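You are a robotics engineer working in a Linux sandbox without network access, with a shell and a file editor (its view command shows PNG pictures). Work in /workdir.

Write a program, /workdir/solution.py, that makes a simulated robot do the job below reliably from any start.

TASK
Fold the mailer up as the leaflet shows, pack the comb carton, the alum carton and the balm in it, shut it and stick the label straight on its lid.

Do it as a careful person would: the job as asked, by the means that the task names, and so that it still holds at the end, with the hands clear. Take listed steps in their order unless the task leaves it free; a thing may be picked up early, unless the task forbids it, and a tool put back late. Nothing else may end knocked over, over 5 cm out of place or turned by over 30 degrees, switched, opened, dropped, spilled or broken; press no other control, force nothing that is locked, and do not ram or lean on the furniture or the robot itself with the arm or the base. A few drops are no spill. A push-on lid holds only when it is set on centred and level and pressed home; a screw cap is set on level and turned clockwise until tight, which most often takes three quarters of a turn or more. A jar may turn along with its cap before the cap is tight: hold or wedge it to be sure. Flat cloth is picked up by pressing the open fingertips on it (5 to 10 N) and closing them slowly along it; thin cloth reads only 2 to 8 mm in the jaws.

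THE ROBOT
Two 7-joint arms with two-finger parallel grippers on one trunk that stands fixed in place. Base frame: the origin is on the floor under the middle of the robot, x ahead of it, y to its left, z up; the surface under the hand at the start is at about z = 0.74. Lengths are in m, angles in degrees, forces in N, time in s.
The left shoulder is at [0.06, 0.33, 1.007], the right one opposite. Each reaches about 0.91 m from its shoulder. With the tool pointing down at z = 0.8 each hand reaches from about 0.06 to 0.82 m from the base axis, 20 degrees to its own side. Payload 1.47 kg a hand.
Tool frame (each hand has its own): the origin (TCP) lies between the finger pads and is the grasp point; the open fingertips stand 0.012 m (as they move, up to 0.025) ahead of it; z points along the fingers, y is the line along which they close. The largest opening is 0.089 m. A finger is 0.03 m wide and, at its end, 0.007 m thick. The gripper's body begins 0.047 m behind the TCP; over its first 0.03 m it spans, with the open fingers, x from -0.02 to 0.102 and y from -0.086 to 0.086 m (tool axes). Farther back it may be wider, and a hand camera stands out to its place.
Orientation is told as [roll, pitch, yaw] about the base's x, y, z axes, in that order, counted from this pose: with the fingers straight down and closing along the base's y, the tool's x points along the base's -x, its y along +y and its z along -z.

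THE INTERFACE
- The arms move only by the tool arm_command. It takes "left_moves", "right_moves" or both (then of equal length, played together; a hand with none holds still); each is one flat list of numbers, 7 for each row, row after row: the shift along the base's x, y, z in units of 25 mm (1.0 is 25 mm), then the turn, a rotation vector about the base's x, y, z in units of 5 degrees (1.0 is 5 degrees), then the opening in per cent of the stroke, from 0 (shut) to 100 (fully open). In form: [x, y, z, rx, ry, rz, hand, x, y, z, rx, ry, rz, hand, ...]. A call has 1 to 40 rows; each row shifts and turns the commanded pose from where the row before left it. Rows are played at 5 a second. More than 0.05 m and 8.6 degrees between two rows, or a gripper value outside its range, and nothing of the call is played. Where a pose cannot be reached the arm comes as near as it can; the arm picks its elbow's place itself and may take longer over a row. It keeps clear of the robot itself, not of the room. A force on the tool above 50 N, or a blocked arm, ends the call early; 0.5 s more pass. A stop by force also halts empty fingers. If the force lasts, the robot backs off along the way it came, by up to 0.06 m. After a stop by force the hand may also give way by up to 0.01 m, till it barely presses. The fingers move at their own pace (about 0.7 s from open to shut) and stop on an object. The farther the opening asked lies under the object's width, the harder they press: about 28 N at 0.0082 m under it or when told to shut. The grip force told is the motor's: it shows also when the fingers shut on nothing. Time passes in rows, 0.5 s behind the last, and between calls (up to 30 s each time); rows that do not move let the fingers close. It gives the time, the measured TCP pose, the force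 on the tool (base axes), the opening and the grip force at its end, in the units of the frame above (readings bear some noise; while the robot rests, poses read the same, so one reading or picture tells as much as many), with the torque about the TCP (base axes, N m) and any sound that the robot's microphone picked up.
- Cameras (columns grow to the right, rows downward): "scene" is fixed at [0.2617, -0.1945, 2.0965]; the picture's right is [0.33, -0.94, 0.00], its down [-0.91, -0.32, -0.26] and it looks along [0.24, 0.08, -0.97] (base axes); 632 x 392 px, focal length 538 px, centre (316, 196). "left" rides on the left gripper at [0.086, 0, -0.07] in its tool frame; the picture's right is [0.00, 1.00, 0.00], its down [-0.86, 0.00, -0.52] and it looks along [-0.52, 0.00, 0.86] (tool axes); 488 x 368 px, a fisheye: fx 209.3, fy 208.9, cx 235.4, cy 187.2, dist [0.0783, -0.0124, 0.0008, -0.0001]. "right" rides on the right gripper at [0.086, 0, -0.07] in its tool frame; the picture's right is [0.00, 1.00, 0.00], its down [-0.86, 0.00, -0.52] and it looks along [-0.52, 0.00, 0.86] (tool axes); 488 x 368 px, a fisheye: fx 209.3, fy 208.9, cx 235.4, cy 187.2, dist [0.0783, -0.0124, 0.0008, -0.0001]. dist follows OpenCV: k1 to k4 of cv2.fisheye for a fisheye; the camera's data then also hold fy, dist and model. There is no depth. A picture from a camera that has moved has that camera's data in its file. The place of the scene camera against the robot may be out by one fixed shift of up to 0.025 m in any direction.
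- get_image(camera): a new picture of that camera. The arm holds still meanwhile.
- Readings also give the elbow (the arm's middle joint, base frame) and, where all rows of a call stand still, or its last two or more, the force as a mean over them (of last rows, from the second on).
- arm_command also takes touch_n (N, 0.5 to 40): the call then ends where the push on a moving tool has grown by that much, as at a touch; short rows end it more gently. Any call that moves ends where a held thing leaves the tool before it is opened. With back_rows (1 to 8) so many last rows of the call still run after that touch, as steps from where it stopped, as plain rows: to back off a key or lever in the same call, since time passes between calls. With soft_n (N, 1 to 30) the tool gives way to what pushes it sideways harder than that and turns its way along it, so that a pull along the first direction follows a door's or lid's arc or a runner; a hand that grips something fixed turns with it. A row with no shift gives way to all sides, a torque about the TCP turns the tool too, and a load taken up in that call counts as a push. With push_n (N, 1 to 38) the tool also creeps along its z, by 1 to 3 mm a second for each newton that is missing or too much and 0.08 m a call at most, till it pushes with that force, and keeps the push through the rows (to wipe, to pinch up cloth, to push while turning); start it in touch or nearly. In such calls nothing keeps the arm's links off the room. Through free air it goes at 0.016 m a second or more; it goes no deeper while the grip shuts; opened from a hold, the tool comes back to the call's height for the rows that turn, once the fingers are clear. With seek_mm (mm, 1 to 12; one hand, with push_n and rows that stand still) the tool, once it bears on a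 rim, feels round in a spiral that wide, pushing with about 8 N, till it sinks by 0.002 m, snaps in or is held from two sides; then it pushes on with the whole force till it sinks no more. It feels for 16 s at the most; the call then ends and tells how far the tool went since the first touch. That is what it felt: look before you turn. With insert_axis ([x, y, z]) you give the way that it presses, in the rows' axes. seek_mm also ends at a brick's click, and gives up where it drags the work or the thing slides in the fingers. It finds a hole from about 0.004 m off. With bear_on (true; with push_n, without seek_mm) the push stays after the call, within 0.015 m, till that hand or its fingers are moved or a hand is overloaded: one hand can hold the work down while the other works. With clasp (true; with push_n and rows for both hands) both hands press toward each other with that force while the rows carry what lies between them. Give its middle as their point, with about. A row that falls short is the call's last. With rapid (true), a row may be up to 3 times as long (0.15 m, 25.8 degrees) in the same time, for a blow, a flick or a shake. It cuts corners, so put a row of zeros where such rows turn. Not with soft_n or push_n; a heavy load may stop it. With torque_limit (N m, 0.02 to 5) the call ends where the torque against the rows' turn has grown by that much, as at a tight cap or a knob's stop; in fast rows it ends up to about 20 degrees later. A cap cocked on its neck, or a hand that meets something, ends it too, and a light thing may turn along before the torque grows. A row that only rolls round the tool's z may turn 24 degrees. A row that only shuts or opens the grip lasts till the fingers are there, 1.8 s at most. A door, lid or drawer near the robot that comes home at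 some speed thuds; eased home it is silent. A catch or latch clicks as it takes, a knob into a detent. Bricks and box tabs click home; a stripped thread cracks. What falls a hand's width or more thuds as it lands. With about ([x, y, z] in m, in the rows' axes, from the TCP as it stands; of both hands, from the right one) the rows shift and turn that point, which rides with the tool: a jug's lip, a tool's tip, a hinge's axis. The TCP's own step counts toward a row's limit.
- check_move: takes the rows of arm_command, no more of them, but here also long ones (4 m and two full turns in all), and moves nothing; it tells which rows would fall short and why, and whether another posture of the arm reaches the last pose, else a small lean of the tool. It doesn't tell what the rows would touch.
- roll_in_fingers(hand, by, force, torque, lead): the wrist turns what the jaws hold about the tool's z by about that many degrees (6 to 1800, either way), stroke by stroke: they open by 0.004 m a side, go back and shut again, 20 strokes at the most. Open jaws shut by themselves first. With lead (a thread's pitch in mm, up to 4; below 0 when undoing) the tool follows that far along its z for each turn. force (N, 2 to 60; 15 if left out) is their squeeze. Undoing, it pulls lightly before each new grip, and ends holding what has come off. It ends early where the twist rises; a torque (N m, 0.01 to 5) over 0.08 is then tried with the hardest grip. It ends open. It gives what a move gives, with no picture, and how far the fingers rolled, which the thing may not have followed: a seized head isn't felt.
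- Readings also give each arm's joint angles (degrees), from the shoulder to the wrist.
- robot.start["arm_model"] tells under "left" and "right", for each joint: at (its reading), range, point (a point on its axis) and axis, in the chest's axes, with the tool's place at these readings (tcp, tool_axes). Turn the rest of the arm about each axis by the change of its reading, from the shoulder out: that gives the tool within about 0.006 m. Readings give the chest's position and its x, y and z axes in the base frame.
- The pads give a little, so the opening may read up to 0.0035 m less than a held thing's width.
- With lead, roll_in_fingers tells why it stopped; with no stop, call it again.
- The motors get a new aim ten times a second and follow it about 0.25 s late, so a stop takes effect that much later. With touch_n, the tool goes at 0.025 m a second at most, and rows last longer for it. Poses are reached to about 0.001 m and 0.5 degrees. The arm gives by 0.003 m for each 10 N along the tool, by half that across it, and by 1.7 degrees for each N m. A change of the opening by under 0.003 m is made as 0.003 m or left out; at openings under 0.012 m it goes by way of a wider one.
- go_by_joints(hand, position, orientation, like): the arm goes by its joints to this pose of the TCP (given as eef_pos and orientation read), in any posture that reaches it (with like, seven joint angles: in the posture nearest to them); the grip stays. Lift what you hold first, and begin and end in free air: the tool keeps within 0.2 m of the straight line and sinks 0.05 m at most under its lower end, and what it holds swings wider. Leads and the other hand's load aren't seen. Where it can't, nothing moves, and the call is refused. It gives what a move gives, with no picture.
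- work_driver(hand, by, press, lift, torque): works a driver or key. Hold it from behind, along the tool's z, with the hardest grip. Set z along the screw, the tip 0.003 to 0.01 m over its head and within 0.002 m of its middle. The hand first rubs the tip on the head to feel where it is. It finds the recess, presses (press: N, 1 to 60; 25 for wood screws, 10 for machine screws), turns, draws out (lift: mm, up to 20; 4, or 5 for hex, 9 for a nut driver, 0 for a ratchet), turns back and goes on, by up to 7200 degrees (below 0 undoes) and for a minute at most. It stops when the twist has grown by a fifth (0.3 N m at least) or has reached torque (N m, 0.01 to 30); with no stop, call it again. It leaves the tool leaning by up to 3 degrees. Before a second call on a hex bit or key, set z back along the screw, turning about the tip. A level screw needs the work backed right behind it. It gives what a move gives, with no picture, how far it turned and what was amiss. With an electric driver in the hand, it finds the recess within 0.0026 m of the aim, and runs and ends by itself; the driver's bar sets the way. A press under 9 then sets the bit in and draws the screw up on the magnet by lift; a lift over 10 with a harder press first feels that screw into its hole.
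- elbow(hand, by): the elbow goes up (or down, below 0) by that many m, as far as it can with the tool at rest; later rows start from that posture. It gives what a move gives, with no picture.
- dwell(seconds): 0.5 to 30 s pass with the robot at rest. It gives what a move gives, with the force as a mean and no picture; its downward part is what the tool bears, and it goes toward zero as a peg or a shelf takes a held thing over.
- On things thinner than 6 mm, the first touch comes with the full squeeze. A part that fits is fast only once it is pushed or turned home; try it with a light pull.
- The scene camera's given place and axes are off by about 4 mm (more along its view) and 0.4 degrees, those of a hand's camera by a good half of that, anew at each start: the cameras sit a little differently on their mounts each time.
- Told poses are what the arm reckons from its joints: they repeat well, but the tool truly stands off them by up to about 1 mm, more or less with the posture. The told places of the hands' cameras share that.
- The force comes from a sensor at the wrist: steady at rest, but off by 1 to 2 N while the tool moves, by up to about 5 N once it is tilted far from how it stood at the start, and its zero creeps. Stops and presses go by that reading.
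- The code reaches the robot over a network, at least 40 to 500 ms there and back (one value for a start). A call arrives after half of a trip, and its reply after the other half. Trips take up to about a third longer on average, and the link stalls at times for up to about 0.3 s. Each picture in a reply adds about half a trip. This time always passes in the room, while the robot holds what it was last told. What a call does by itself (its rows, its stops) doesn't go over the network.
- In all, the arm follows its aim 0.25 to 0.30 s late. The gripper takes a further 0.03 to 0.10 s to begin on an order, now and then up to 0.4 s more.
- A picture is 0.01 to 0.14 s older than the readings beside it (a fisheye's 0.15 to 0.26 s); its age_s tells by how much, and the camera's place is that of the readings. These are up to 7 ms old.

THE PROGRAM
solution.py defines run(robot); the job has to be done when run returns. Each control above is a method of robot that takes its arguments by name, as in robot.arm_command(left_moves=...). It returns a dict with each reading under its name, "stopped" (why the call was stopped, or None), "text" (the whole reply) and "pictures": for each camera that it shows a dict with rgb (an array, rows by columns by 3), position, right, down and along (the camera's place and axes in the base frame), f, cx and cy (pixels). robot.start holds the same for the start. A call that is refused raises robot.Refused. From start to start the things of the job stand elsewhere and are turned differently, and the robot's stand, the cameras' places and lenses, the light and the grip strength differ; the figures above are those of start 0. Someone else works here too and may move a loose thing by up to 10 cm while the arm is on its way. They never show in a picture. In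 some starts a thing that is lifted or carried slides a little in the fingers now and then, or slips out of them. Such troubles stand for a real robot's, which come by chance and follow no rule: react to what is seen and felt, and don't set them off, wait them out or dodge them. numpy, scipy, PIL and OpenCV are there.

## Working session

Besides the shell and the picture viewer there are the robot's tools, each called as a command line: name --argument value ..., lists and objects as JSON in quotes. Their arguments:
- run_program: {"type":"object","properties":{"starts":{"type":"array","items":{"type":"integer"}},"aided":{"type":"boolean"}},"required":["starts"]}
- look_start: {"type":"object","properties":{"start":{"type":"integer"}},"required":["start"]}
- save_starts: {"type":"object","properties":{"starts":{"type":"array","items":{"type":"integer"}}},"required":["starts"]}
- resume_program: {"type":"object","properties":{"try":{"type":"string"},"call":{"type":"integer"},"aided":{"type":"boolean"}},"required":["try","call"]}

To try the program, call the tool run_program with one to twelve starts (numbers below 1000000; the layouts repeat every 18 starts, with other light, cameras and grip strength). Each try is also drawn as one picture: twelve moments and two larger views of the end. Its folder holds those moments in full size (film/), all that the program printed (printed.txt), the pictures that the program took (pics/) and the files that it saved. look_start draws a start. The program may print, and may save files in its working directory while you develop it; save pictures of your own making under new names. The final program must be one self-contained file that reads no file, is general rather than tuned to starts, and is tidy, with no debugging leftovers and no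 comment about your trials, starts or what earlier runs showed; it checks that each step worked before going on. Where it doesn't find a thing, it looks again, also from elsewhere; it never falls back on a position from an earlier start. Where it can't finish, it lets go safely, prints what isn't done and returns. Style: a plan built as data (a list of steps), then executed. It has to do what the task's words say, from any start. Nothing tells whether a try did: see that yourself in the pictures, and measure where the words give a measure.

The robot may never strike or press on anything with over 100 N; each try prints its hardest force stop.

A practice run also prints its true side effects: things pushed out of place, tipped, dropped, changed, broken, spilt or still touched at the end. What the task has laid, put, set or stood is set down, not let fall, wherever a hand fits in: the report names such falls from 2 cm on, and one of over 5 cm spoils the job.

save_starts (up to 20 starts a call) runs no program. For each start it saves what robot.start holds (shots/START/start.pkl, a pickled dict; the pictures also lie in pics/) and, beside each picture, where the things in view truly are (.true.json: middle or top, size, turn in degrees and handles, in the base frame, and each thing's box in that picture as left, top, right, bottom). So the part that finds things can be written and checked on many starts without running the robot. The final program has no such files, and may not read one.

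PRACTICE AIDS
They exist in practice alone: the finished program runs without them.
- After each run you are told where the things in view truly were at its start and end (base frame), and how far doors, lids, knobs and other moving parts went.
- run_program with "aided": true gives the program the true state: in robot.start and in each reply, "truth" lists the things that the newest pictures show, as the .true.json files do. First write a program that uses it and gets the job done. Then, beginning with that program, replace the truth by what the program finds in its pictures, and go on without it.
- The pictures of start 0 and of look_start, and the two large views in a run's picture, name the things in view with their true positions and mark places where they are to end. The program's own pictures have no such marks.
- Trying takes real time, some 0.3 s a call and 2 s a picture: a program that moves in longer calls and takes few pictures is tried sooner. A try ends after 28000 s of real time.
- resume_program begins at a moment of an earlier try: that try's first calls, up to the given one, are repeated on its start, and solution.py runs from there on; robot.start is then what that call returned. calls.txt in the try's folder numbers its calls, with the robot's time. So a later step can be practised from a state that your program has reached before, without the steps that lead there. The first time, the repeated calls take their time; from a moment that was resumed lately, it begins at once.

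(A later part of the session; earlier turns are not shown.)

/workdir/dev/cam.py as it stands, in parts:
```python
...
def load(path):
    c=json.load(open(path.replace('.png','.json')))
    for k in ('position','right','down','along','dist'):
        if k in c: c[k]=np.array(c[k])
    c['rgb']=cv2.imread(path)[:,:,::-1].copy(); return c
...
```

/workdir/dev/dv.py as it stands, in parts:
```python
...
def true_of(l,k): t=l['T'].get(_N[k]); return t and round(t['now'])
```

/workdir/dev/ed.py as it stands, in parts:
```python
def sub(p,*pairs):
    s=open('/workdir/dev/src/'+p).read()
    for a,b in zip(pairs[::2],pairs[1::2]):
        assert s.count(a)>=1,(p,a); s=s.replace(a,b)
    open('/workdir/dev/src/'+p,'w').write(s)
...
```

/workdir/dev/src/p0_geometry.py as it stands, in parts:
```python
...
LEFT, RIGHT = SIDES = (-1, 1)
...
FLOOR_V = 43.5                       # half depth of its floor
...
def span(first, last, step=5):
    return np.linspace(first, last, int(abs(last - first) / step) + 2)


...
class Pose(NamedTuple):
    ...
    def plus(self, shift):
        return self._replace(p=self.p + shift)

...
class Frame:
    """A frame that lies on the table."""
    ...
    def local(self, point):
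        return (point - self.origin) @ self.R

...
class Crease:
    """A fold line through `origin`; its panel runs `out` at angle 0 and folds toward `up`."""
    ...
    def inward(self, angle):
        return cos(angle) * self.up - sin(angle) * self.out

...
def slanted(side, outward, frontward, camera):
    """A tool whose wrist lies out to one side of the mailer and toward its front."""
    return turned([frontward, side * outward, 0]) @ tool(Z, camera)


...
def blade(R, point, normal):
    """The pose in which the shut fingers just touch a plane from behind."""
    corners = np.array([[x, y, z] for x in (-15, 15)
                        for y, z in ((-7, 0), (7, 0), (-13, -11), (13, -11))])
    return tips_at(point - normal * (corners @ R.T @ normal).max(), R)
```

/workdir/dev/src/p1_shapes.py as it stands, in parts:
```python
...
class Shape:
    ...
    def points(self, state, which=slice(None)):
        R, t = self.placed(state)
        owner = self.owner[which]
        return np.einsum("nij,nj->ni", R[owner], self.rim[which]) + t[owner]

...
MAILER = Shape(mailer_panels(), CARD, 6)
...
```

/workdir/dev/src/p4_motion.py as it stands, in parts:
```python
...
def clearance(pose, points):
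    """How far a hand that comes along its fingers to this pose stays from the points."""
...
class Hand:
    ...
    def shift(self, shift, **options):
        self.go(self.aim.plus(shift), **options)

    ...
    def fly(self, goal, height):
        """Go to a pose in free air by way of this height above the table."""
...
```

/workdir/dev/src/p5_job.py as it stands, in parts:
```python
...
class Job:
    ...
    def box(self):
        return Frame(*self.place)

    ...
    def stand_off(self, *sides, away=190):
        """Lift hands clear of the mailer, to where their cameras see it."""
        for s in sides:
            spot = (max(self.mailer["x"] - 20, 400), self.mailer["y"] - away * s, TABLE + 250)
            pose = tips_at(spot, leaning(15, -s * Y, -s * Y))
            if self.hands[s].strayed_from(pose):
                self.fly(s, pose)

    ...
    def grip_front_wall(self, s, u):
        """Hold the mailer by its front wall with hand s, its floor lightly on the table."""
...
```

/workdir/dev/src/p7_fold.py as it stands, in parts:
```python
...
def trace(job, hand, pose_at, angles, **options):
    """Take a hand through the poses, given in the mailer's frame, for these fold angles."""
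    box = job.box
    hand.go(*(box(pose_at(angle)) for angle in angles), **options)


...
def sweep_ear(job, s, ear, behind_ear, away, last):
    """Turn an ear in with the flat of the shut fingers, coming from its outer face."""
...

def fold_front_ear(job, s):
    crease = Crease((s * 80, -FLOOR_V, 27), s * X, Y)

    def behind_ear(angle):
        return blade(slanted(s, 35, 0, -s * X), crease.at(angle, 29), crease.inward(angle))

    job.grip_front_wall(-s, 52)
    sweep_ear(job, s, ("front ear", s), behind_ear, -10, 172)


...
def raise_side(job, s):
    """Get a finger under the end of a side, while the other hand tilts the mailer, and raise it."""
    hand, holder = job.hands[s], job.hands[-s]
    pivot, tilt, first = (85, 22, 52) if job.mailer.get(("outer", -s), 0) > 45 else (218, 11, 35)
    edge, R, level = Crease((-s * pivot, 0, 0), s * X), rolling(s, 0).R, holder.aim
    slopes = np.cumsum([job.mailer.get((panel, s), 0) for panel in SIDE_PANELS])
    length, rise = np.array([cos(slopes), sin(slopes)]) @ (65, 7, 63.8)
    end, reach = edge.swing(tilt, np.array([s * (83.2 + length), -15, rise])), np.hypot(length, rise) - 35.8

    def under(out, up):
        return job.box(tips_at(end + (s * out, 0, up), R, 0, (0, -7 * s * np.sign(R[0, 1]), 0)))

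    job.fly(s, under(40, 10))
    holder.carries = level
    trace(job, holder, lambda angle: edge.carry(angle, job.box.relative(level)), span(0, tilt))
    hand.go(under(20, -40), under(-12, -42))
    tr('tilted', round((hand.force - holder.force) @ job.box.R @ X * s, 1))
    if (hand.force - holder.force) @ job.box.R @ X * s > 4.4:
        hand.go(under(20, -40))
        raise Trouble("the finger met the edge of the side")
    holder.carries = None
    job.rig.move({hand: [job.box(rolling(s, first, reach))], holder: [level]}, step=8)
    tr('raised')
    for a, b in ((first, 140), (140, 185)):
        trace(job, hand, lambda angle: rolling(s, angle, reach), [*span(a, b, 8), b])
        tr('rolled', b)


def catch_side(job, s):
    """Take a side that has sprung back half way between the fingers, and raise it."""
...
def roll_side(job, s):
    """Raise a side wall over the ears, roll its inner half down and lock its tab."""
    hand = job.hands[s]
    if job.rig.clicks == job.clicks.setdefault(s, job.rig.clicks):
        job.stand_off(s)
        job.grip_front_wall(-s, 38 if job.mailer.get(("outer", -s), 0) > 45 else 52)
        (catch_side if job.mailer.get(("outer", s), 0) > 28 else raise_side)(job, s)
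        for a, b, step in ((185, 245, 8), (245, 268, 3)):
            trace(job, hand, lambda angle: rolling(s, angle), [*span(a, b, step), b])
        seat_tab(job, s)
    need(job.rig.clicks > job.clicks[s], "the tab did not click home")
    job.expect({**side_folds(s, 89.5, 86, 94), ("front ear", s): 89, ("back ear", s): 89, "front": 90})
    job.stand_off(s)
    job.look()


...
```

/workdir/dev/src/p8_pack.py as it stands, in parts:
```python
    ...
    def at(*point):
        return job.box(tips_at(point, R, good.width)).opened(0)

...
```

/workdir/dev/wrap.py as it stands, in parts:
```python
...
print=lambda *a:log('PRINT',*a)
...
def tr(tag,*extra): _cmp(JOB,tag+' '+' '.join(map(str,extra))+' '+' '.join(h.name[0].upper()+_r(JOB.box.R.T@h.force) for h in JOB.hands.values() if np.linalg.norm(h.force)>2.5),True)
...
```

```bash
cd /workdir/dev; cat src/p9_close.py src/pz_plan.py
```

```text
# ---------------------------------------------------------------- shutting and labelling

def crease_flap(job):
    """Grip the flap from the left and roll the wrist about its crease."""
    hand, crease = job.hands[LEFT], Crease((-54, FLOOR_V, 150.1), Z, -Y)

    def on_flap(angle, w=0.0, out=0.0):
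        return tips_at(crease.at(angle, 40, 0) - out * X, tool(-X, -crease.along(angle)), w)

    first = max(0, job.mailer.get("flap", 0))
    if first > 50:
        return
    job.stand_off(LEFT)
    job.press_wall(RIGHT, "side")
    aside = job.box(tips_at((-200, 0, 230), leaning(30, -X, -X), 40))
    job.fly(LEFT, aside)
    hand.go(job.box(on_flap(first, 40, 96)), job.box(on_flap(first, 40)))
    hand.grip(0)
    need(1 < hand.pose.w < 5, "the fingers missed the flap")
    trace(job, hand, on_flap, [*span(first, 128, 8), 128, *span(128, 70, 8)])
    hand.grip(40)
    hand.go(job.box(on_flap(70, 40, 96)), aside.opened(0))
    job.expect({"flap": 66})
    job.look("flap")
    need(job.mailer["flap"] > 50, "the flap sprang back")


def crease_wing(job, s):
    """Sweep a wing forward, then pinch it flat against the lid."""
    hand, R = job.hands[s], slanted(s, 38, 0, -s * X)
    crease = Crease((s * 72.2, FLOOR_V, 106), s * X, -Y)

    def behind_wing(angle):
        if angle <= 60:
            return blade(R, crease.at(angle, ramp(angle, (0, 48), (60, 41))) - 2 * Z, crease.inward(angle))
        spot = crease.at(angle, ramp(angle, (60, 40), (110, 36), (150, 30)))
        finger = ramp(angle, (60, 7), (100, 0))
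        w = max(0, ramp(angle, (150, 48), (180, 45)) - spot[1] - finger)
        return tips_at(spot, R, w, (15, -np.sign(R[1, 1]) * (w / 2 + finger), 0))

    job.stand_off(s)
    job.press_wall(-s, "front")
    job.fly(s, job.box(behind_wing(-20).plus((s * 70, 8, 30))))
    job.look()
    hand.go(job.box(behind_wing(-20).plus(8 * Y)))
    trace(job, hand, behind_wing, [*span(-20, 60, 10), 60, 61, 61, *span(61, 175, 8), 175])
    hand.grip(0)
    pinched = hand.pose.w
    tr('wing', pinched)
    trace(job, hand, behind_wing, span(170, 66, 12))
    hand.shift(job.box.R @ (s * 70, 0, 30))
    need(5 < pinched < 13, "the wing did not come to lie on the lid")
    job.expect({("wing", s): 102})


def shut_lid(job):
    """Bring the lid down between the open fingers, the front one keeping the flap bent in."""
    s = LEFT if job.mailer["y"] > 0 else RIGHT
    hand, lid = job.hands[s], Crease((s * 10, 42, 65.5), Z, -Y)

    def astride(angle, bend=124):
        flap = Crease(lid.at(angle, 83.5, 0), lid.along(angle), lid.inward(angle))
        lean, normal = ramp(angle, (0, -18), (58, 18)), lid.inward(angle)
        across, w = np.array([0, cos(lean), sin(lean)]), 36 + ramp(bend, (90, 12), (122, 0))
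        reach = 38 if bend <= 110 else min(
            40, (lid.at(angle, 0) - flap.at(bend, 0) - 36 * across) @ normal / (flap.along(bend) @ normal))
        return tips_at(flap.at(bend, reach) + across * w / 2, leaning(lean, -Y, s * X), w)

    def on_lid(angle):
        lean, w = ramp(angle, (59, 18), (76, 0)), ramp(angle, (59, 36), (76, 66))
        return tips_at(lid.at(angle, 44) - w / 2 * np.array([0, cos(lean), sin(lean)]),
                       leaning(lean, -Y, s * X), w)

    job.stand_off(s)
    job.press_wall(-s, "side")
    if job.mailer["lid"] < 60:
        job.fly(s, job.box(astride(0, 60).plus(25 * Z)))
        job.look()
        trace(job, hand, lambda bend: astride(0, bend), [*span(60, 124), 124])
        trace(job, hand, astride, span(0, 59, 3))
        trace(job, hand, on_lid, [*span(61, 90, 2.2), 90])
        hand.shift(25 * Z, step=5)
        hand.go(job.box(tips_at((0, -25, 90), tool(Z, s * X))))
    else:
        job.fly(s, job.box(tips_at((0, -25, 130), tool(Z, s * X))))
    press_lid(job, hand, (0, -25), tool(Z, s * X), 10)
    gap = job.box.local(hand.tips())[2] - LID_TOP
    tr('gap', round(gap, 1))
    hand.shift(20 * Z)
    job.expect({"lid": 91, "flap": 88})
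    job.stand_off(*SIDES)
    job.look("lid")
    need(gap < 5 and job.mailer["lid"] > 80, "the lid is not quite shut")


def press_lid(job, hand, spot, R, force):
    """Press on a spot of the lid with the shut fingers."""
    hand.go(*(job.box(tips_at((*spot, LID_TOP + z), R)) for z in (18, 2)), step=10)
    hand.bear(force)


LABEL_U = 19.0                       # where the label's middle goes on the lid
PINCH = np.array([25.0, -18.0, 0])   # where the fingertips hold it, in its own frame
HOVER = LID_TOP + 60                 # the height at which they carry it
FRONTWARD = heading(-68)             # where the camera of the hand that presses it is


def pinching(back, z, tilt, swing):
    """A pose for taking the label by its right end, one finger above it and one below."""
    past_feeder = min(0, swing / 2)
    return tips_at(PINCH + back * heading(-swing) + (0, past_feeder, z),
                   rot(Z, -swing) @ leaning(90 - tilt, X, -Y), 22)


def label_place(job):
    return Frame(*job.box.point(LABEL_U * X)[:2], job.box.yaw)


def label_on_lid(job):
    """The label's frame, if the latest pictures show it lying on the lid."""
    return find_label(job.views, label_place(job), 36, 45, LID_TOP)


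def take_label(job):
    """Pinch the label's overhang, draw it off the feeder and bring it over the lid."""
    hand, feeder = job.hands[RIGHT], job.feeder

    def strain(grasp):
        return max(1.3, *(hand.arm.posture(feeder(pinching(back, 78, *grasp)))[0] for back in (0, 35)))

    grasp = min(((20, 0), (8, 0), (4, -5), (0, -5), (20, 15), (20, 30), (20, 45)), key=strain)
    tr('label grasp', *grasp)
    over_lid = label_place(job)(pinching(0, HOVER, 25, grasp[1]))
    beside = tips_at(feeder.point(PINCH + (35, -40, HOVER)), over_lid.R, over_lid.w)
    job.fly(RIGHT, beside)
    hand.go(feeder(pinching(35, 83, *grasp)), feeder(pinching(23, 78, *grasp)))
    hand.go(feeder(pinching(0, 76.5, *grasp)), step=10)
    hand.grip(0)
    job.lifted.add("label")
    turn = np.clip(wrap(job.box.yaw - feeder.yaw), 0, 12)    # keeps the wrist off the shoulder
    for pull, step in ((15, 3), (40, 5)):
        drawn = pinching(0, 76.5 + 0.37 * pull, grasp[0], grasp[1] - turn * pull / 40)
        hand.go(feeder(drawn.plus(-pull * Y)).opened(0), step=step)
    hand.carries = over_lid.opened(0)
    hand.go(beside.opened(0), hand.carries, step=25, turn=5)


def align_label(job):
    """Turn and shift the held label until it hangs squarely over its place."""
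    hand = job.hands[RIGHT]
    job.fly(LEFT, job.box(tips_at((-30, -20, 190), leaning(30, -X, FRONTWARD))))
    for _ in range(4):
        job.look()
        level = job.views[0].swung(Crease(hand.tips(), hand.aim.R[:, 2] * (1, 1, 0)), 28)
        held = find_label([level], label_place(job), 24, 50, hand.tips()[2] - TABLE)
        need(held, "the label is not seen in the fingers")
        tr('held', _r(label_place(job).local(held.origin), 1), round(held.yaw - job.box.yaw, 1))
        aligned = label_place(job)(held.relative(hand.aim))
        settled = not hand.strayed_from(aligned, 6, 4)
        hand.go(aligned, step=10, turn=4)
        if settled:
            return
    raise Trouble("the label keeps sliding in the fingers")


def lay_label(job):
    """Lay the label's far end on the lid, press it there and let go."""
    hand, presser, R = job.hands[RIGHT], job.hands[LEFT], leaning(11, -X, FRONTWARD)
    if "label" in job.lifted and label_on_lid(job):
        return
    x, y, _ = job.feeder.origin
    job.fly(RIGHT, tips_at((np.clip(x, 380, 560), y + 70, TABLE + 190), tool(Z, -Y)))
    feeder = find_feeder(job.photograph(RIGHT), x, y, 110)
    if feeder or not hand.carries:
        job.feeder = feeder or seek_feeder(job)
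        take_label(job)
    else:
        job.fly(RIGHT, hand.carries)
    align_label(job)
    presser.go(job.box(tips_at((-48, 0, 90), R)))
    press_lid(job, presser, (-48, 0), R, 8)
    aligned, ahead, hand.carries = hand.aim, unit(hand.aim.R[:, 2] * (1, 1, 0)), None
    hand.go(*[aligned.plus(8 * ahead - 22 * Z)] * 2, step=10)
    hand.go(*(aligned.plus(lead * ahead - drop * Z) for lead, drop in ((8, 28), (3.5, 38), (0.5, 48.5))),
            step=3)
    presser.shift(20 * Z)
    press_lid(job, presser, (-2, 0), R, 6)
    hand.go(*[hand.aim.plus(2 * Z).opened(6)] * 3)
    hand.shift(2 * Z - 30 * ahead, step=3)
    hand.shift(job.box.R @ (60, 0, 50))
    presser.shift(20 * Z)
    job.stand_off(RIGHT, LEFT)
    job.look()
    need(label_on_lid(job), "the label did not stay on the lid")


def press_label(job):
    """Press the whole label down, and see that it lies straight."""
    hand = job.hands[LEFT]
    job.fly(LEFT, job.box(tips_at((0, 0, 100), tool(Z, FRONTWARD))))
    for u, v in ((0, 0), (17, 0), (31, 8), (31, -8), (-31, 0)):
        press_lid(job, hand, (LABEL_U + u, v), tool(Z, FRONTWARD), 6)
        hand.shift(20 * Z)
    job.stand_off(LEFT)
    job.look()
    label = label_on_lid(job)
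    need(label, "the label is not on the lid")
    tr('stuck', _r(job.box.local(label.origin), 1), round(label.yaw - job.box.yaw, 1))
    need(abs(wrap(label.yaw - job.box.yaw)) < 8, "the label lies askew")


# ---------------------------------------------------------------- the plan

class Step(NamedTuple):
    aim: str
    action: Callable
    arguments: tuple = ()
    panels: tuple = ()    # those whose fold has to be looked at anew if the step fails


PLAN = [
    Step("find the mailer, the goods and the label", survey),
    Step("lay the mailer square to the robot", bring_to, (FOR_BACK_WALL,)),
    Step("start the back wall's crease", start_back_wall, (), ("back",)),
    Step("fold the back wall up", fold_back_wall, (), ("back",)),
    Step("make room for the front wall", bring_to, (FOR_FRONT_WALL,)),
    Step("start the front wall's crease", start_front_wall, (), ("back", "front")),
    Step("fold the front wall up", fold_front_wall, (), ("front",)),
    Step("make room for the sides", bring_to, (FOR_THE_REST,)),
    Step("turn the right back ear in", fold_back_ear, (RIGHT,), (("back ear", RIGHT),)),
    Step("turn the right front ear in", fold_front_ear, (RIGHT,), (("front ear", RIGHT),)),
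    Step("turn the left back ear in", fold_back_ear, (LEFT,), (("back ear", LEFT),)),
    Step("turn the left front ear in", fold_front_ear, (LEFT,), (("front ear", LEFT),)),
    Step("roll and lock the left side", roll_side, (LEFT,), (("outer", LEFT),)),
    Step("roll and lock the right side", roll_side, (RIGHT,), (("outer", RIGHT),)),
    Step("stand the back wall upright", stand_back_wall, (), ("back",)),
    Step("pack the comb carton", pack, (COMB,)),
    Step("pack the alum carton", pack, (ALUM,)),
    Step("pack the balm", pack, (BALM,)),
    Step("crease the tuck flap", crease_flap, (), ("flap",)),
    Step("turn the left wing in", crease_wing, (LEFT,)),
    Step("turn the right wing in", crease_wing, (RIGHT,)),
    Step("shut the lid", shut_lid, (), ("lid", "flap")),
    Step("lay the label on the lid", lay_label),
    Step("press the label down", press_label),
]
ATTEMPTS = 5


def put_back(job):
    """Set a good that is still in the fingers down where it was taken."""
    hand = job.hands[LEFT]
    if hand.carries and hand.pose.w > 10:
        job.fly(LEFT, hand.carries.plus(40 * Z))
        set_down(hand, hand.carries)
    if not hand.holds:
        hand.carries = None


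def leave_label(job):
    """Let go of a label that is still in the fingers, close above the lid."""
    hand = job.hands[RIGHT]
    if hand.carries:
        job.fly(RIGHT, hand.carries)
        hand.carries = None
        hand.shift(-48 * Z, step=5)
        hand.grip(8)


def get_clear(job, panels=()):
    """Let go of everything, lift both hands and look, as far as all that can be done."""
    with suppress(Trouble):
        put_back(job)
    for hand in job.hands.values():
        with suppress(Trouble):
            if not hand.holds and hand.tips()[2] < TABLE + 200:
                hand.withdraw(60)
    if job.mailer:
        for side in SIDES:
            with suppress(Trouble):
                job.stand_off(side)
        with suppress(Trouble):
            job.look(*panels)


def carry_out(job, step):
    for _ in range(ATTEMPTS):
        try:
            step.action(job, *step.arguments)
            return True
        except Trouble as trouble:
            print(f"Trying to {step.aim}: {trouble}.")
            get_clear(job, step.panels)
    return False


def run(robot):
    job = Job(robot)
    for index, step in enumerate(PLAN):
        if not carry_out(job, step):
            with suppress(Trouble):
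                leave_label(job)
            get_clear(job)
            print("Not done: " + "; ".join(left.aim for left in PLAN[index:]) + ".")
            return
    print("The mailer is folded, packed, shut and labelled.")
```

```bash
cd /workdir/dev; grep -n "^def \|^class " src/p0_geometry.py src/p4_motion.py src/p1_shapes.py; sed -n '/^def tool/,/^def /p;/^def slanted/,/^def /p;/^def blade/,/^def /p;/^def clearance/,/^def /p;/^def leaning/,/^def /p' src/p0_geometry.py src/p4_motion.py src/p1_shapes.py | head -120; cat dv.py | head -50; grep -n "ear" src/p1_shapes.py
```

```text
src/p0_geometry.py:27:class Trouble(Exception):
src/p0_geometry.py:31:def need(condition, complaint):
src/p0_geometry.py:38:def sin(angle):
src/p0_geometry.py:42:def cos(angle):
src/p0_geometry.py:46:def wrap(angle):
src/p0_geometry.py:50:def bearing(vector):
src/p0_geometry.py:54:def heading(angle):
src/p0_geometry.py:58:def unit(vector):
src/p0_geometry.py:63:def rot(axis, angle):
src/p0_geometry.py:69:def turned(spin):
src/p0_geometry.py:73:def span(first, last, step=5):
src/p0_geometry.py:77:def ramp(x, *knots):
src/p0_geometry.py:82:class Pose(NamedTuple):
src/p0_geometry.py:95:def between(start, end):
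src/p0_geometry.py:100:class Frame:
src/p0_geometry.py:119:class Crease:
src/p0_geometry.py:143:def tool(back, camera):
src/p0_geometry.py:150:def leaning(angle, toward, camera):
src/p0_geometry.py:154:def slanted(side, outward, frontward, camera):
src/p0_geometry.py:159:def fingers_ahead(w):
src/p0_geometry.py:164:def tips_at(point, R, w=0.0, spot=(0, 0, 0)):
src/p0_geometry.py:169:def leading_corner(R, w, direction):
src/p0_geometry.py:174:def blade(R, point, normal):
src/p4_motion.py:10:def row(start, end):
src/p4_motion.py:16:class Arm:
src/p4_motion.py:61:class Rig:
src/p4_motion.py:114:def clearance(pose, points):
src/p4_motion.py:124:class Hand:
src/p1_shapes.py:3:class Panel(NamedTuple):
src/p1_shapes.py:11:def mailer_panels():
src/p1_shapes.py:39:class Shape:
def tool(back, camera):
    """Tool axes from the direction fingertips-to-wrist and the side that the camera is on."""
    z = -unit(back)
    x = unit(camera - z * (z @ camera))
    return np.array([x, np.cross(z, x), z]).T


def leaning(angle, toward, camera):
def leaning(angle, toward, camera):
    return tool(cos(angle) * Z + sin(angle) * toward, camera)


def slanted(side, outward, frontward, camera):
def slanted(side, outward, frontward, camera):
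    """A tool whose wrist lies out to one side of the mailer and toward its front."""
    return turned([frontward, side * outward, 0]) @ tool(Z, camera)


def fingers_ahead(w):
def blade(R, point, normal):
    """The pose in which the shut fingers just touch a plane from behind."""
    corners = np.array([[x, y, z] for x in (-15, 15)
                        for y, z in ((-7, 0), (7, 0), (-13, -11), (13, -11))])
    return tips_at(point - normal * (corners @ R.T @ normal).max(), R)


# ---------------------------------------------------------------- motion

FULL_OPENING = 88.8
WRIST = 247.0      # from the tool centre point back to the wrist
FOLDED = 225.0     # the least distance of the wrist from the shoulder
ELBOW_MAX = 167    # and the elbow's angle a little short of it
GIVE = 0.3         # mm by which an arm yields to each newton


def row(start, end):
def clearance(pose, points):
    """How far a hand that comes along its fingers to this pose stays from the points."""
    x, y, z = ((points - pose.p) @ pose.R - fingers_ahead(pose.w) * Z).T
    parts = ((-15, 15, pose.w / 2 + 11, 0),         # fingers: from x, to x, half width, depth
             (-18, 18, 50 + 0.38 * pose.w, 50),     # their linkage
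             (-28, 112, 52, 62), (-57, 0, 30, 105))    # the body and what it bears
    return min(np.max([x0 - x, x - x1, abs(y) - half, z + depth], 0).min()
               for x0, x1, half, depth in parts)


class Hand:
    def __init__(self, rig, side):
        self.rig, self.side, self.name = rig, side, "left" if side == LEFT else "right"
        self.arm = Arm(rig.robot.start["arm_model"][self.name], rig.reply["chest position"])
        self.aim = self.pose            # the pose last asked for
        self.zero = np.zeros(3)         # the force reading in free air
        self.holds = None               # how or where it keeps the mailer in place
        self.carries = None             # while it carries a thing: the pose to take that back to

    def reading(self, name):
        return np.array(self.rig.reply[f"{self.name}_{name}"], float)

    @property
    def pose(self):
        R = Rotation.from_euler("xyz", self.reading("orientation"), degrees=True).as_matrix()
        opening = min(FULL_OPENING, 1000 * self.reading("opening"))
        return Pose(1000 * self.reading("eef_pos"), R @ DOWN, opening)

    @property
    def force(self):
        return self.reading("contact_force") - self.zero

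    def tips(self, spot=(0, 0, 0)):
        p, R, w = self.pose
        return p + R @ (np.asarray(spot) + fingers_ahead(w) * Z)

    def resync(self):
        self.aim = self.pose.opened(self.aim.w)

    def strayed_from(self, pose, distance=10, angle=4):
        shift, spin = between(self.pose, pose)
        return np.linalg.norm(shift) > distance or np.linalg.norm(spin) > angle

    def go(self, *poses, **options):
        self.rig.move({self: poses}, **options)

    def shift(self, shift, **options):
        self.go(self.aim.plus(shift), **options)

    def withdraw(self, distance):
        self.shift(-distance * self.aim.R[:, 2])

    def grip(self, w):
        self.go(self.aim.opened(w))

    def push(self, force, direction, *poses, **options):
        """Push with this force, at rest or on the way through the poses."""
        self.go(*(poses or [self.aim] * 7), insert_axis=list(map(float, direction)),
                push_n=float(np.clip(force - self.zero @ direction, 1, 38)), **options)

    def ease_off(self, shift):
        """Leave a push, during which the arm's true aim has crept on."""
        self.shift(shift, step=np.linalg.norm(shift) / 3)
        self.resync()

    def bear(self, force):
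        """Sink until the fingers press straight down with this force."""
        lowest = self.aim.p[2] - GIVE * force - 10
        for _ in range(8):
            excess = self.force - force * Z
            excess[:2] *= np.linalg.norm(excess[:2]) > 4
            if np.linalg.norm(excess) < 1 + force / 10 or self.aim.p[2] < lowest:
                break
            self.shift(np.clip(GIVE * excess, -7, 7))
        need(self.force[2] > force / 2, "the fingers found nothing to press on")

    def lean_and_twist(self, pose):
        """The tool's lean from upright, and the bearing of its camera as the wrist can reach it."""
        back, arm = -pose.R[:, 2], self.arm.direction(pose)
        lean = unit(np.cross(Z, back)) * np.degrees(np.arccos(np.clip(back[2], -1, 1)))
        return lean, arm + wrap(bearing(turned(-lean) @ pose.R[:, 0]) - arm)

    def crossing(self, goal):
        """Poses that lead straight to the goal, with the wrist turning the way it can."""
"""offline: load the program's parts"""
import glob,json,pickle,time,sys
for _f in sorted(glob.glob('/workdir/dev/src/p*.py')): exec(compile(open(_f).read(),_f,'exec'))
def loadpic(path):
    c=json.load(open(path.replace('.png','.json'))); c['rgb']=cv2.imread(path)[:,:,::-1].copy(); return c
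def truths(s):
    T={}
    for c in ('scene','left','right'):
        for t in json.load(open(f'/workdir/shots/{s}/pics/000_{c}.true.json'))['things']: T[t['name']]=t
    return T
def draw(view,state,shape=None,sc=2,image='card',reach=3):
    shape=shape or MAILER; im=cv2.resize(view.rgb.clip(0,255).astype(np.uint8),None,fx=sc,fy=sc,interpolation=cv2.INTER_CUBIC)
    rim,P,_,_=shape.contour(state,view); e=find_edges(shape,state,view,reach,image); ok=set(e.rim)
    for i,p in zip(rim,view.project(P)): cv2.circle(im,tuple(((p+.5)*sc-.5).round().astype(int).tolist()),1,(0,255,0) if i in ok else (255,0,0),-1)
    return im
def save(rgb,p='/tmp/a.png'): cv2.imwrite(p,np.ascontiguousarray(rgb[:,:,::-1]))
def tile(I,cols):
    I=list(I); I+=[I[0]*0]*(-len(I)%cols); return np.vstack([np.hstack(I[i:i+cols]) for i in range(0,len(I),cols)])
def looks(run):
    d=glob.glob(f'/workdir/runs/{run}*')[0]; L=pickle.load(open(d+'/dev.pkl','rb'))['looks']; J={}
    for f in sorted(glob.glob(d+'/pics/*t.json')): J.setdefault(tuple(np.round(1000*np.array(json.load(open(f))['position']),1)),[]).append(f)
    for l in L:
        V=[]
        for e,n in zip(l['eyes'],('left','right')):
            c=Camera.__new__(Camera); c.__dict__.update(l['cameras'][n]); F=J[tuple(np.round(e,1))]; f=F[min(l.setdefault('k',0),len(F)-1)] if len(F)==1 else min(F,key=lambda f:abs(_callof(d,f)-l['n']))
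            V.append(View(loadpic(f.replace('.json','.png')),c))
        yield l,V
def _callof(d,f,_c={}):
    if d not in _c:
        N=[int(x.split()[0]) for x in open(d+'/calls.txt') if 'get_image' in x]; P=sorted(x for x in glob.glob(d+'/pics/*.json') if not x.split('/')[-1].startswith('000_') and 'true' not in x); P.sort(key=lambda p:int(p.split('/')[-1].split('_')[0])); _c[d]=dict(zip(P[::-1],N[::-1]))
    return _c[d].get(f,0)
_N={'front':'mailer front wall','back':'mailer back wall','lid':'mailer lid','flap':'mailer tuck flap'}
for _s,_w in ((-1,'left'),(1,'right')):
    for _k,_n in (('front ear','front ear'),('back ear','back ear'),('wing','lid wing'),('outer','outer wall'),('top','wall top'),('inner','inner wall')): _N[_k,_s]=f'mailer {_w} {_n}'
def true_of(l,k): t=l['T'].get(_N[k]); return t and round(t['now'])
18:    ear = [(80, 47), (116, 47), (118.5, 50), (118.5, 92), (95, 107), (80, 107)]
29:                ("front ear", [(u, -v) for u, v in ear], "front", 80),
30:                ("back ear", ear, "back", 80),
```

```bash
cd /workdir/dev; cat > s/t.py <<'E'
from dv import *
L=pickle.load(open('/workdir/runs/071_start64/dev.pkl','rb'))['looks']
l=[l for l in L if l['n']==412][0]
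print(l.keys())
st=l.get('state') or l.get('mailer'); print({k:round(v,1) for k,v in st.items()})
print({k:true_of(l,k) for k in _N})
st=dict(st); box=Frame(st['x'],st['y'],st['yaw']); s=RIGHT
for back in (st['back'],90):
  st['back']=back
  P=MAILER.points(st); loc=np.array([box.local(p) for p in P])
  keep=(loc[:,2]>8)&~((loc[:,0]>76)&(loc[:,1]<-3)&(loc[:,2]<66))
  crease=Crease((s*80,-FLOOR_V,27),s*X,Y)
  for name,R in (('same',slanted(s,35,0,-s*X)),('fw12',slanted(s,35,12,-s*X)),('fw20',slanted(s,35,20,-s*X)),('out25',slanted(s,25,15,-s*X))):
    print(back,name,[round(clearance(box(blade(R,crease.at(a,29),crease.inward(a))),P[keep]),1) for a in (35,60,80,100,115)])
E
./py s/t.py
```

```text
dict_keys(['mailer', 'folds', 'args', 'cameras', 'n', 'after', 'T', 'eyes'])
{'x': np.float64(465.7), 'y': np.float64(12.7), 'yaw': np.float64(-91.1), 'lid': np.float64(1.4), 'back': np.float64(59.9), 'front': 90, ('back ear', 1): np.float64(82.7), ('front ear', 1): np.float64(82.1), ('back ear', -1): np.float64(89.8), ('front ear', -1): np.float64(89.0), ('outer', -1): np.float64(90.2), ('top', -1): np.float64(86.0), ('inner', -1): np.float64(94.0)}Traceback (most recent call last):
  File "/workdir/dev/s/t.py", line 6, in <module>
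    print({k:true_of(l,k) for k in _N})
                                   ^^
NameError: name '_N' is not defined
```

```bash
cd /workdir/dev; cp -r src old/src_ctx13; cat > s/e.py <<'E'
from ed import *
sub('p7_fold', '''def fold_front_ear(job, s):
    crease = Crease((s * 80, -FLOOR_V, 27), s * X, Y)

    def behind_ear(angle):
        return blade(slanted(s, 35, 0, -s * X), crease.at(angle, 29), crease.inward(angle))

    job.grip_front_wall(-s, 52)
    sweep_ear(job, s, ("front ear", s), behind_ear, -10, 172)
''', '''def behind_front_ear(s, angle):
    crease = Crease((s * 80, -FLOOR_V, 27), s * X, Y)
    return blade(slanted(s, 35, 0, -s * X), crease.at(angle, 29), crease.inward(angle))


def fold_front_ear(job, s):
    job.grip_front_wall(-s, 52)
    sweep_ear(job, s, ("front ear", s), lambda angle: behind_front_ear(s, angle), -10, 172)


def nudge_front_ear(job, s):
    """Push a front ear in once more: one that is stuck outward would keep the side from rising."""
    hand = job.hands[s]
    job.fly(s, job.box(behind_front_ear(s, 35).plus((s * 40, 0, 50))))
    trace(job, hand, lambda angle: behind_front_ear(s, angle), [*span(35, 125, 10), 125, *span(125, 50, 15)])
    hand.shift(job.box.R @ (s * 40, 0, 60))
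    tr('nudged')
''', '''    job.fly(s, under(40, 10))
    holder.carries = level
''', '''    nudge_front_ear(job, s)
    job.fly(s, under(40, 10))
    holder.carries = level
''')
E
cat ed.py | head -20; PYTHONPATH=. python s/e.py; grep -n "nudge" src/p7_fold.py; sed -n '/    def fly/,/^$/p' src/p4_motion.py; sed -n '/    def fly/,$p' src/p4_motion.py
```

```text
def sub(p,*pairs):
    s=open('/workdir/dev/src/'+p).read()
    for a,b in zip(pairs[::2],pairs[1::2]):
        assert s.count(a)>=1,(p,a); s=s.replace(a,b)
    open('/workdir/dev/src/'+p,'w').write(s)
def cut(p,a,b,new):
    s=open('/workdir/dev/src/'+p).read(); i=s.index(a); j=s.index(b,i) if b else len(s)
    open('/workdir/dev/src/'+p,'w').write(s[:i]+new+s[j:])
    def fly(self, goal, height):
        """Go to a pose in free air by way of this height above the table."""
        first, last = (pose.plus(Z * max(0, TABLE + height - pose.p[2])) for pose in (self.aim, goal))
        if self.strayed_from(first):
            self.go(self.arm.unfolded(first))
        try:
            self.swing_to(last)
        except Trouble:    # from an upright tool, the wrist can bend any way
            self.go(*self.crossing(last._replace(R=turned(-self.lean_and_twist(last)[0]) @ last.R)))
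            try:
                self.swing_to(last)
            except Trouble:
                self.go(last)
        self.go(goal)
        self.zero = self.reading("contact_force")
    def fly(self, goal, height):
        """Go to a pose in free air by way of this height above the table."""
        first, last = (pose.plus(Z * max(0, TABLE + height - pose.p[2])) for pose in (self.aim, goal))
        if self.strayed_from(first):
            self.go(self.arm.unfolded(first))
        try:
            self.swing_to(last)
        except Trouble:    # from an upright tool, the wrist can bend any way
            self.go(*self.crossing(last._replace(R=turned(-self.lean_and_twist(last)[0]) @ last.R)))
            try:
                self.swing_to(last)
            except Trouble:
                self.go(last)
        self.go(goal)
        self.zero = self.reading("contact_force")Traceback (most recent call last):
  File "/workdir/dev/s/e.py", line 2, in <module>
    sub('p7_fold', '''def fold_front_ear(job, s):
    ~~~^^^^^^^^^^^^^^^^^^^^^^^^^^^^^^^^^^^^^^^^^^
        crease = Crease((s * 80, -FLOOR_V, 27), s * X, Y)
        ^^^^^^^^^^^^^^^^^^^^^^^^^^^^^^^^^^^^^^^^^^^^^^^^^
    ...<27 lines>...
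        holder.carries = level
        ^^^^^^^^^^^^^^^^^^^^^^
    ''')
    ^^^^
  File "/workdir/dev/ed.py", line 2, in sub
    s=open('/workdir/dev/src/'+p).read()
      ~~~~^^^^^^^^^^^^^^^^^^^^^^^
FileNotFoundError: [Errno 2] No such file or directory: '/workdir/dev/src/p7_fold'
```

```bash
cd /workdir/dev; cat > s/e.py <<'E'
from ed import *
sub('p7_fold.py', '''def fold_front_ear(job, s):
    crease = Crease((s * 80, -FLOOR_V, 27), s * X, Y)

    def behind_ear(angle):
        return blade(slanted(s, 35, 0, -s * X), crease.at(angle, 29), crease.inward(angle))

    job.grip_front_wall(-s, 52)
    sweep_ear(job, s, ("front ear", s), behind_ear, -10, 172)
''', '''def behind_front_ear(s, angle):
    crease = Crease((s * 80, -FLOOR_V, 27), s * X, Y)
    return blade(slanted(s, 35, 0, -s * X), crease.at(angle, 29), crease.inward(angle))


def fold_front_ear(job, s):
    job.grip_front_wall(-s, 52)
    sweep_ear(job, s, ("front ear", s), lambda angle: behind_front_ear(s, angle), -10, 172)


def nudge_front_ear(job, s):
    """Push a front ear in once more: one that is stuck outward would keep the side from rising."""
    hand = job.hands[s]
    job.fly(s, job.box(behind_front_ear(s, 35).plus((s * 40, 0, 50))))
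    trace(job, hand, lambda angle: behind_front_ear(s, angle),
          [*span(35, 125, 10), 125, *span(125, 50, 15)])
    hand.shift(job.box.R @ (s * 40, 0, 60))
    job.stand_off(s)
    tr('nudged')
''', '''        (catch_side if job.mailer.get(("outer", s), 0) > 28 else raise_side)(job, s)
''', '''        if job.mailer.get(("outer", s), 0) > 28:
            catch_side(job, s)
        else:
            nudge_front_ear(job, s)
            raise_side(job, s)
''')
E
PYTHONPATH=. python s/e.py; ./mk; (time python mock.py 0) 2>&1 | tail -25; cat mk; sed -n 1,200p wrap.py | head -150
```

```text
#0 calls 485 pics 140 rows 1635 stations [445,0] [530,0] [465,0] ; aside comb carton [560,302] ; aside alum carton [444,278] ; steer 1 1 to [445,0,-90] via [524,-60,-92] got [445,0,-90] ; steer -1 -1 to [530,0,-90] via [528,0,-90] got [530,0,-90] ; steer 1 1 to [465,0,-90] via [478,0,-90] got [465,0,-90] ; heard click at 251 ; heard click at 252 ; heard click at 253 ; heard click at 254 ; heard click at 255 ; heard click at 285 ; heard click at 286 ; heard click at 287 ; heard click at 288 ; heard click at 289 ; END 485 t 327 max err ; wall 04:06 04:07 cpu 81
      let_go/withdraw/play l hits front=3

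real	1m21.473s
user	1m20.692s
sys	0m0.788s
#!/usr/bin/env python
"""mk final | mk [run=NNN,MMM first=i,j] [last=j,k] [tries=n] [verb=1]"""
import sys,glob,pickle,zlib,base64,py_compile
src=''.join(open(f).read() for f in sorted(glob.glob('/workdir/dev/src/p*.py')))
if sys.argv[1:]==['final']:
    import re; src=re.sub(r'(?m)^ *(tr|pk)\(.*\n','',src).rstrip()+'\n'
else:
    o=dict(a.split('=') for a in sys.argv[1:]); R=[]
    if 'run' in o:
        runs=o['run'].split(',')
        for r,first,last in zip(runs,o['first'].split(','),o['last'].split(',') if 'last' in o else ['None']*len(runs)):
            d=glob.glob(f'/workdir/runs/{r}*')[0]; n,S=pickle.load(open(glob.glob(d+'/**/dev.pkl',recursive=True)[0],'rb'))['states'][int(first)]
            R.append((n,int(first),eval(last),[S['hands'][s]['aim'][0].tolist() for s in (-1,1)],base64.b64encode(zlib.compress(pickle.dumps(S))).decode()))
            print('resume',d.split('/')[-1],n)
    src+=f'\nRESUMES={R!r}\nOFFSET=0; FIRST=0; LAST={None if R else o.get("last")}; VERB={o.get("verb",0)}; STATE=None\n'+(f'ATTEMPTS={o["tries"]}\n' if 'tries' in o else '')+open('/workdir/dev/wrap.py').read()
    if 'exp' in o: src+='\n'+open('/workdir/dev/'+o['exp']).read()
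open('/workdir/solution.py','w').write(src); py_compile.compile('/workdir/solution.py',doraise=True)


# ======== dev wrapper
import pickle as _pk, base64 as _b64, traceback as _tb, time as _time, sys as _sys
_LOG=open('log.txt','w')
def log(*a): _LOG.write(' '.join(map(str,a))+'\n'); _LOG.flush()
print=lambda *a:log('PRINT',*a)
def _r(v,n=0): return str(np.round(np.asarray(v,float),n).tolist() if n else np.round(np.asarray(v,float)).astype(int).tolist()).replace(' ','')
_N={'front':('fw','mailer front wall'),'back':('bw','mailer back wall'),'lid':('l','mailer lid'),'flap':('tf','mailer tuck flap')}
for _s,_w in ((-1,'left'),(1,'right')):
    for _k,_a,_n in (('front ear','fe','front ear'),('back ear','be','back ear'),('wing','lw','lid wing'),('outer','ow','outer wall'),('top','wt','wall top'),('inner','iw','inner wall')): _N[_k,_s]=(_w[0]+_a,f'mailer {_w} {_n}')
class _Spy:
    def __init__(s,r,n): s._r=r; s.n=n; s.T={}; s.at={}; s.Refused=r.Refused; s.start=r.start; s.take(r.start); s.last=r.start
    def take(s,r):
        for t in r.get('truth',[]): s.T[t['name']]=t; s.at[t['name']]=s.n
    def __getattr__(s,k):
        f=getattr(s._r,k)
        def g(**kw):
            try: r=f(**kw)
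            except s.Refused as e: log('   refused',s.n,k,kw.get('hand'),str(e)[:130]); raise
            s.n+=1; s.take(r); s.last={**s.last,**r}
            if VERB>1 and k=='arm_command': log('   ',s.n,*[f"{h.name[0]}{_r(JOB.box.local(h.tips()),1)}F{_r(JOB.box.R.T@h.force)}" for h in [setattr(JOB.rig,'reply',{**JOB.rig.reply,**r})][:0]+list(JOB.hands.values())],{a:b for a,b in kw.items() if a in('push_n','touch_n')} or '','M' if 'now the measured' in r['text'] else '')
            if r.get('heard'): log('   heard',r['heard'],'at',s.n)
            if r.get('stopped'): log('   stop',s.n,r['stopped'][:90])
            return r
        return g
def _say(job):
    r=SPY.last
    for h in job.hands.values(): log('    ',h.name[0],_r(h.pose.p),_r(r[h.name+'_orientation']),'F',_r(h.force),'w',round(h.pose.w,1),'q',_r(r[h.name+'_joint angles']))
    log('    ',[l[:230] for l in r['text'].split('\n') if l.strip() and not l.startswith(('left_','right_','time','chest','left j','right j','stopped'))])
def _cmp(job,tag='',full=False,est=None):
    m=SPY.T.get('mailer'); e=est or job.mailer
    if not m: return log(' ',SPY.n,tag,_r([e['x'],e['y'],e['yaw']]))
    d=np.array([e['x']-m['centre'][0]*1000,e['y']-m['centre'][1]*1000,wrap(e['yaw']-m['yaw'])]); o=[]
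    for k,(a,n) in _N.items():
        if n in SPY.T and SPY.at[n]>=SPY.n-2:
            t=SPY.T[n]['now']
            if abs(t-e.get(k,0))>(4 if k in('front','back','lid') else 10) or abs(t-_SH.get(k,0))>(6 if not full else 2): o.append(f"{a}={t:.0f}/{e.get(k,0):.0f}"); _SH[k]=t
    if o or full or np.abs(d[:2]).max()>1.6 or abs(d[2])>1.1 or m['tilt']>1: log(' ',SPY.n,tag,_r([e['x'],e['y'],e['yaw']]),'err',_r(d,1),*o,*([f"tilt{m['tilt']}"] if m['tilt']>1 else []))
    _ERR.append(np.abs(d))
_SH={}; _ERR=[]
def _dump(job):
    d={k:v for k,v in job.__dict__.items() if k in('mailer','folds','cameras','room','feeder')}; d['lifted']=set(job.lifted)
    d=dict(d,cameras={k:c.__dict__ for k,c in job.cameras.items()},room=job.room and {k:((v.clip(-254,254)/2).round().astype(np.int8)) for k,v in job.room.__dict__.items() if k!='grid'},feeder=job.feeder and job.feeder.__dict__,
           goods={g.name:f and f.__dict__ for g,f in job.goods.items()},hands={s:dict(holds=h.holds,carries=h.carries and tuple(h.carries),zero=h.zero,aim=tuple(h.aim)) for s,h in job.hands.items()})
    return _pk.loads(_pk.dumps(d))
def _new(c,d): o=c.__new__(c); o.__dict__.update(d); return o
def _load(job,d):
    d=dict(d); H=d.pop('hands'); G=d.pop('goods'); job.__dict__.update(d)
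    job.cameras={k:_new(Camera,v) for k,v in d['cameras'].items()}; job.room=_new(Room,{**{k:v.astype(float)*(2 if v.dtype==np.int8 else 1) for k,v in d['room'].items()},'grid':Grid(550,0,450,750,4)}); job.feeder=d['feeder'] and _new(Frame,d['feeder'])
    job.goods={g:G[g.name] and _new(Frame,G[g.name]) for g in GOODS if g.name in G}
    job.lifted=set(d.get('lifted',()))
    for g in GOODS:
        if g.name in d.get('packed',()): job.goods.pop(g)
    for s,h in job.hands.items(): h.__dict__.update(H[s]); h.aim=Pose(*h.aim); h.carries=h.carries and Pose(*h.carries)
_look=Job.look
def _look2(job,*a,**k):
    before=dict(mailer=dict(job.mailer),folds=dict(job.folds),args=a,cameras={k:c.__dict__ for k,c in job.cameras.items()})
    try: return _look(job,*a,**k)
    finally:
        _LOOKS.append(dict(before,n=SPY.n,after=dict(job.mailer),T={k:v for k,v in SPY.T.items() if SPY.at[k]>=SPY.n-1},eyes=[v.told_eye for v in job.views]))
        c,d=agreement(MAILER,job.mailer,job.views); _cmp(job,f'look {c}/{d}',c<60 or d>c/8)
Job.look=_look2; _LOOKS=[]
_need=need
def need(c,m):
    if not c: log('  NEED',SPY.n,m,'<',*[f'{f.name}:{(f.line or "")[:0]}{f.lineno}' for f in _tb.extract_stack()[-5:-1]]); _say(JOB)
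    _need(c,m)
def _trace(name,after):
    f=globals()[name]
    def g(*a,**k): r=f(*a,**k); after(r,*a); return r
    globals()[name]=g
def _ferr(f,n,k):
    t=SPY.T.get(n)
    return None if f is None else _r([*(f.origin[:2]-np.array(t['centre'][:2])*1000),(f.yaw-t['yaw']+k/2)%k-k/2]) if t else _r([*f.origin[:2],f.yaw])
_trace('find_good',lambda r,g,*a:log('  found',g.name[:4],_ferr(r,g.name,180 if g!=BALM else 1)) if VERB else 0)
_trace('find_feeder',lambda r,*a:log('  found label',_ferr(r,'label',360)))
_trace('set_aside',lambda r,job,g,a:log('  aside',g.name,_r(job.goods[g].origin[:2])))
_trace('steer',lambda r,job,s,c,route:log('  steer',s,c,'to',_r(route[-1]),'via',_r(route[len(route)//3]),'got',_r([job.mailer[k] for k in('x','y','yaw')])))
def tr(tag,*extra): _cmp(JOB,tag+' '+' '.join(map(str,extra))+' '+' '.join(h.name[0].upper()+_r(JOB.box.R.T@h.force) for h in JOB.hands.values() if np.linalg.norm(h.force)>2.5),True)
def pk(tag,*extra):
    if not SPY.T: return
    for c in ('scene','left','right'):
        SPY.get_image(camera=c)
        if all(SPY.at.get(k,0)>SPY.n-3 for k in ('mailer','mailer back wall','mailer lid','mailer tuck flap')+(('label',) if 'label' in JOB.lifted else ())): break
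    m=SPY.T['mailer']; B=Frame(m['centre'][0]*1000,m['centre'][1]*1000,m['yaw']); o=[]
    for k in ('back','lid','flap')+((('wing',-1),('wing',1)) if JOB.folds.get('flap') else ())+((('top',-1),('inner',-1),('top',1),('inner',1))+('front',('outer',-1),('outer',1)) if 'click' in tag else ()):
        a,n=_N[k]
        if SPY.at.get(n,0)>SPY.n-3 and 'label' not in JOB.lifted: o.append(f"{a}={SPY.T[n]['now']:.0f}")
    if 'label' in JOB.lifted: t=SPY.T['label']; o.append(f"lab{_r(B.local(np.array(t['centre'])*1000))} {wrap(t['yaw']-m['yaw'])} tilt{t['tilt']}")
    log('  ',SPY.n,'PK',tag,*extra,*o,'off',_r([*JOB.box.local(B.origin)[:2],wrap(B.yaw-JOB.box.yaw)]),*([f"tilt{m['tilt']}"] if m['tilt']>1 else []),*(h.name[0].upper()+_r(JOB.box.R.T@h.force,1) for h in JOB.hands.values() if np.linalg.norm(h.force)>1.5))
def run(robot):
    global SPY,JOB,OFFSET,FIRST,LAST,STATE
    if RESUMES: OFFSET,FIRST,LAST,_,STATE=min(RESUMES,key=lambda r:np.abs(np.array(r[3])-1000*np.array([robot.start[h+'_eef_pos'] for h in('left','right')])).sum())
    SPY=_Spy(robot,OFFSET); states={}; T0=_time.time()
    if STATE:
        import zlib
        job=JOB=Job.__new__(Job); job.rig=Rig(SPY); job.hands=dict(zip(SIDES,job.rig.hands)); job.views=[]; _load(job,_pk.loads(zlib.decompress(_b64.b64decode(STATE))))
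    else: job=JOB=Job(SPY)
    try:
        for i,step in list(enumerate(PLAN))[FIRST:LAST]:
            states[i]=(SPY.n,_dump(job)); n0=SPY.n
            if VERB: log('==',i,step.aim,'@',SPY.n)
            ok=carry_out(job,step); _cmp(job,f'<{i} {step.action.__name__} @{n0}',True)
            if i==0: log('  mounts',*[_r(c.mount,2) for c in job.cameras.values()],'stations',*[_r(best_place(job.room,s)[:2]) for s in STATIONS])
            if not ok: log('FAILED',i,step.aim); break
        else: states[i+1]=(SPY.n,_dump(job)); log('END',SPY.n,'t',round(SPY.last['time']),'max err',_r(np.max(_ERR,0),1) if _ERR else '')
    except Exception: log(_tb.format_exc()[-900:])
    log('wall',_time.strftime('%H:%M',_time.gmtime(T0)),_time.strftime('%H:%M',_time.gmtime()),'cpu',round(_time.process_time()))
    _pk.dump(dict(states=states,looks=_LOOKS),open('dev.pkl','wb'))
```

```bash
cd /workdir/dev; ./mk final; cp ../solution.py old/final_072.py; wc -l ../solution.py; grep -n "tr(\|pk(\|_r(" ../solution.py | grep -v "str(\|r(" | head; python -m pyflakes ../solution.py 2>&1 | head
```

```text
1910 ../solution.py
python3.13: No module named pyflakes
```

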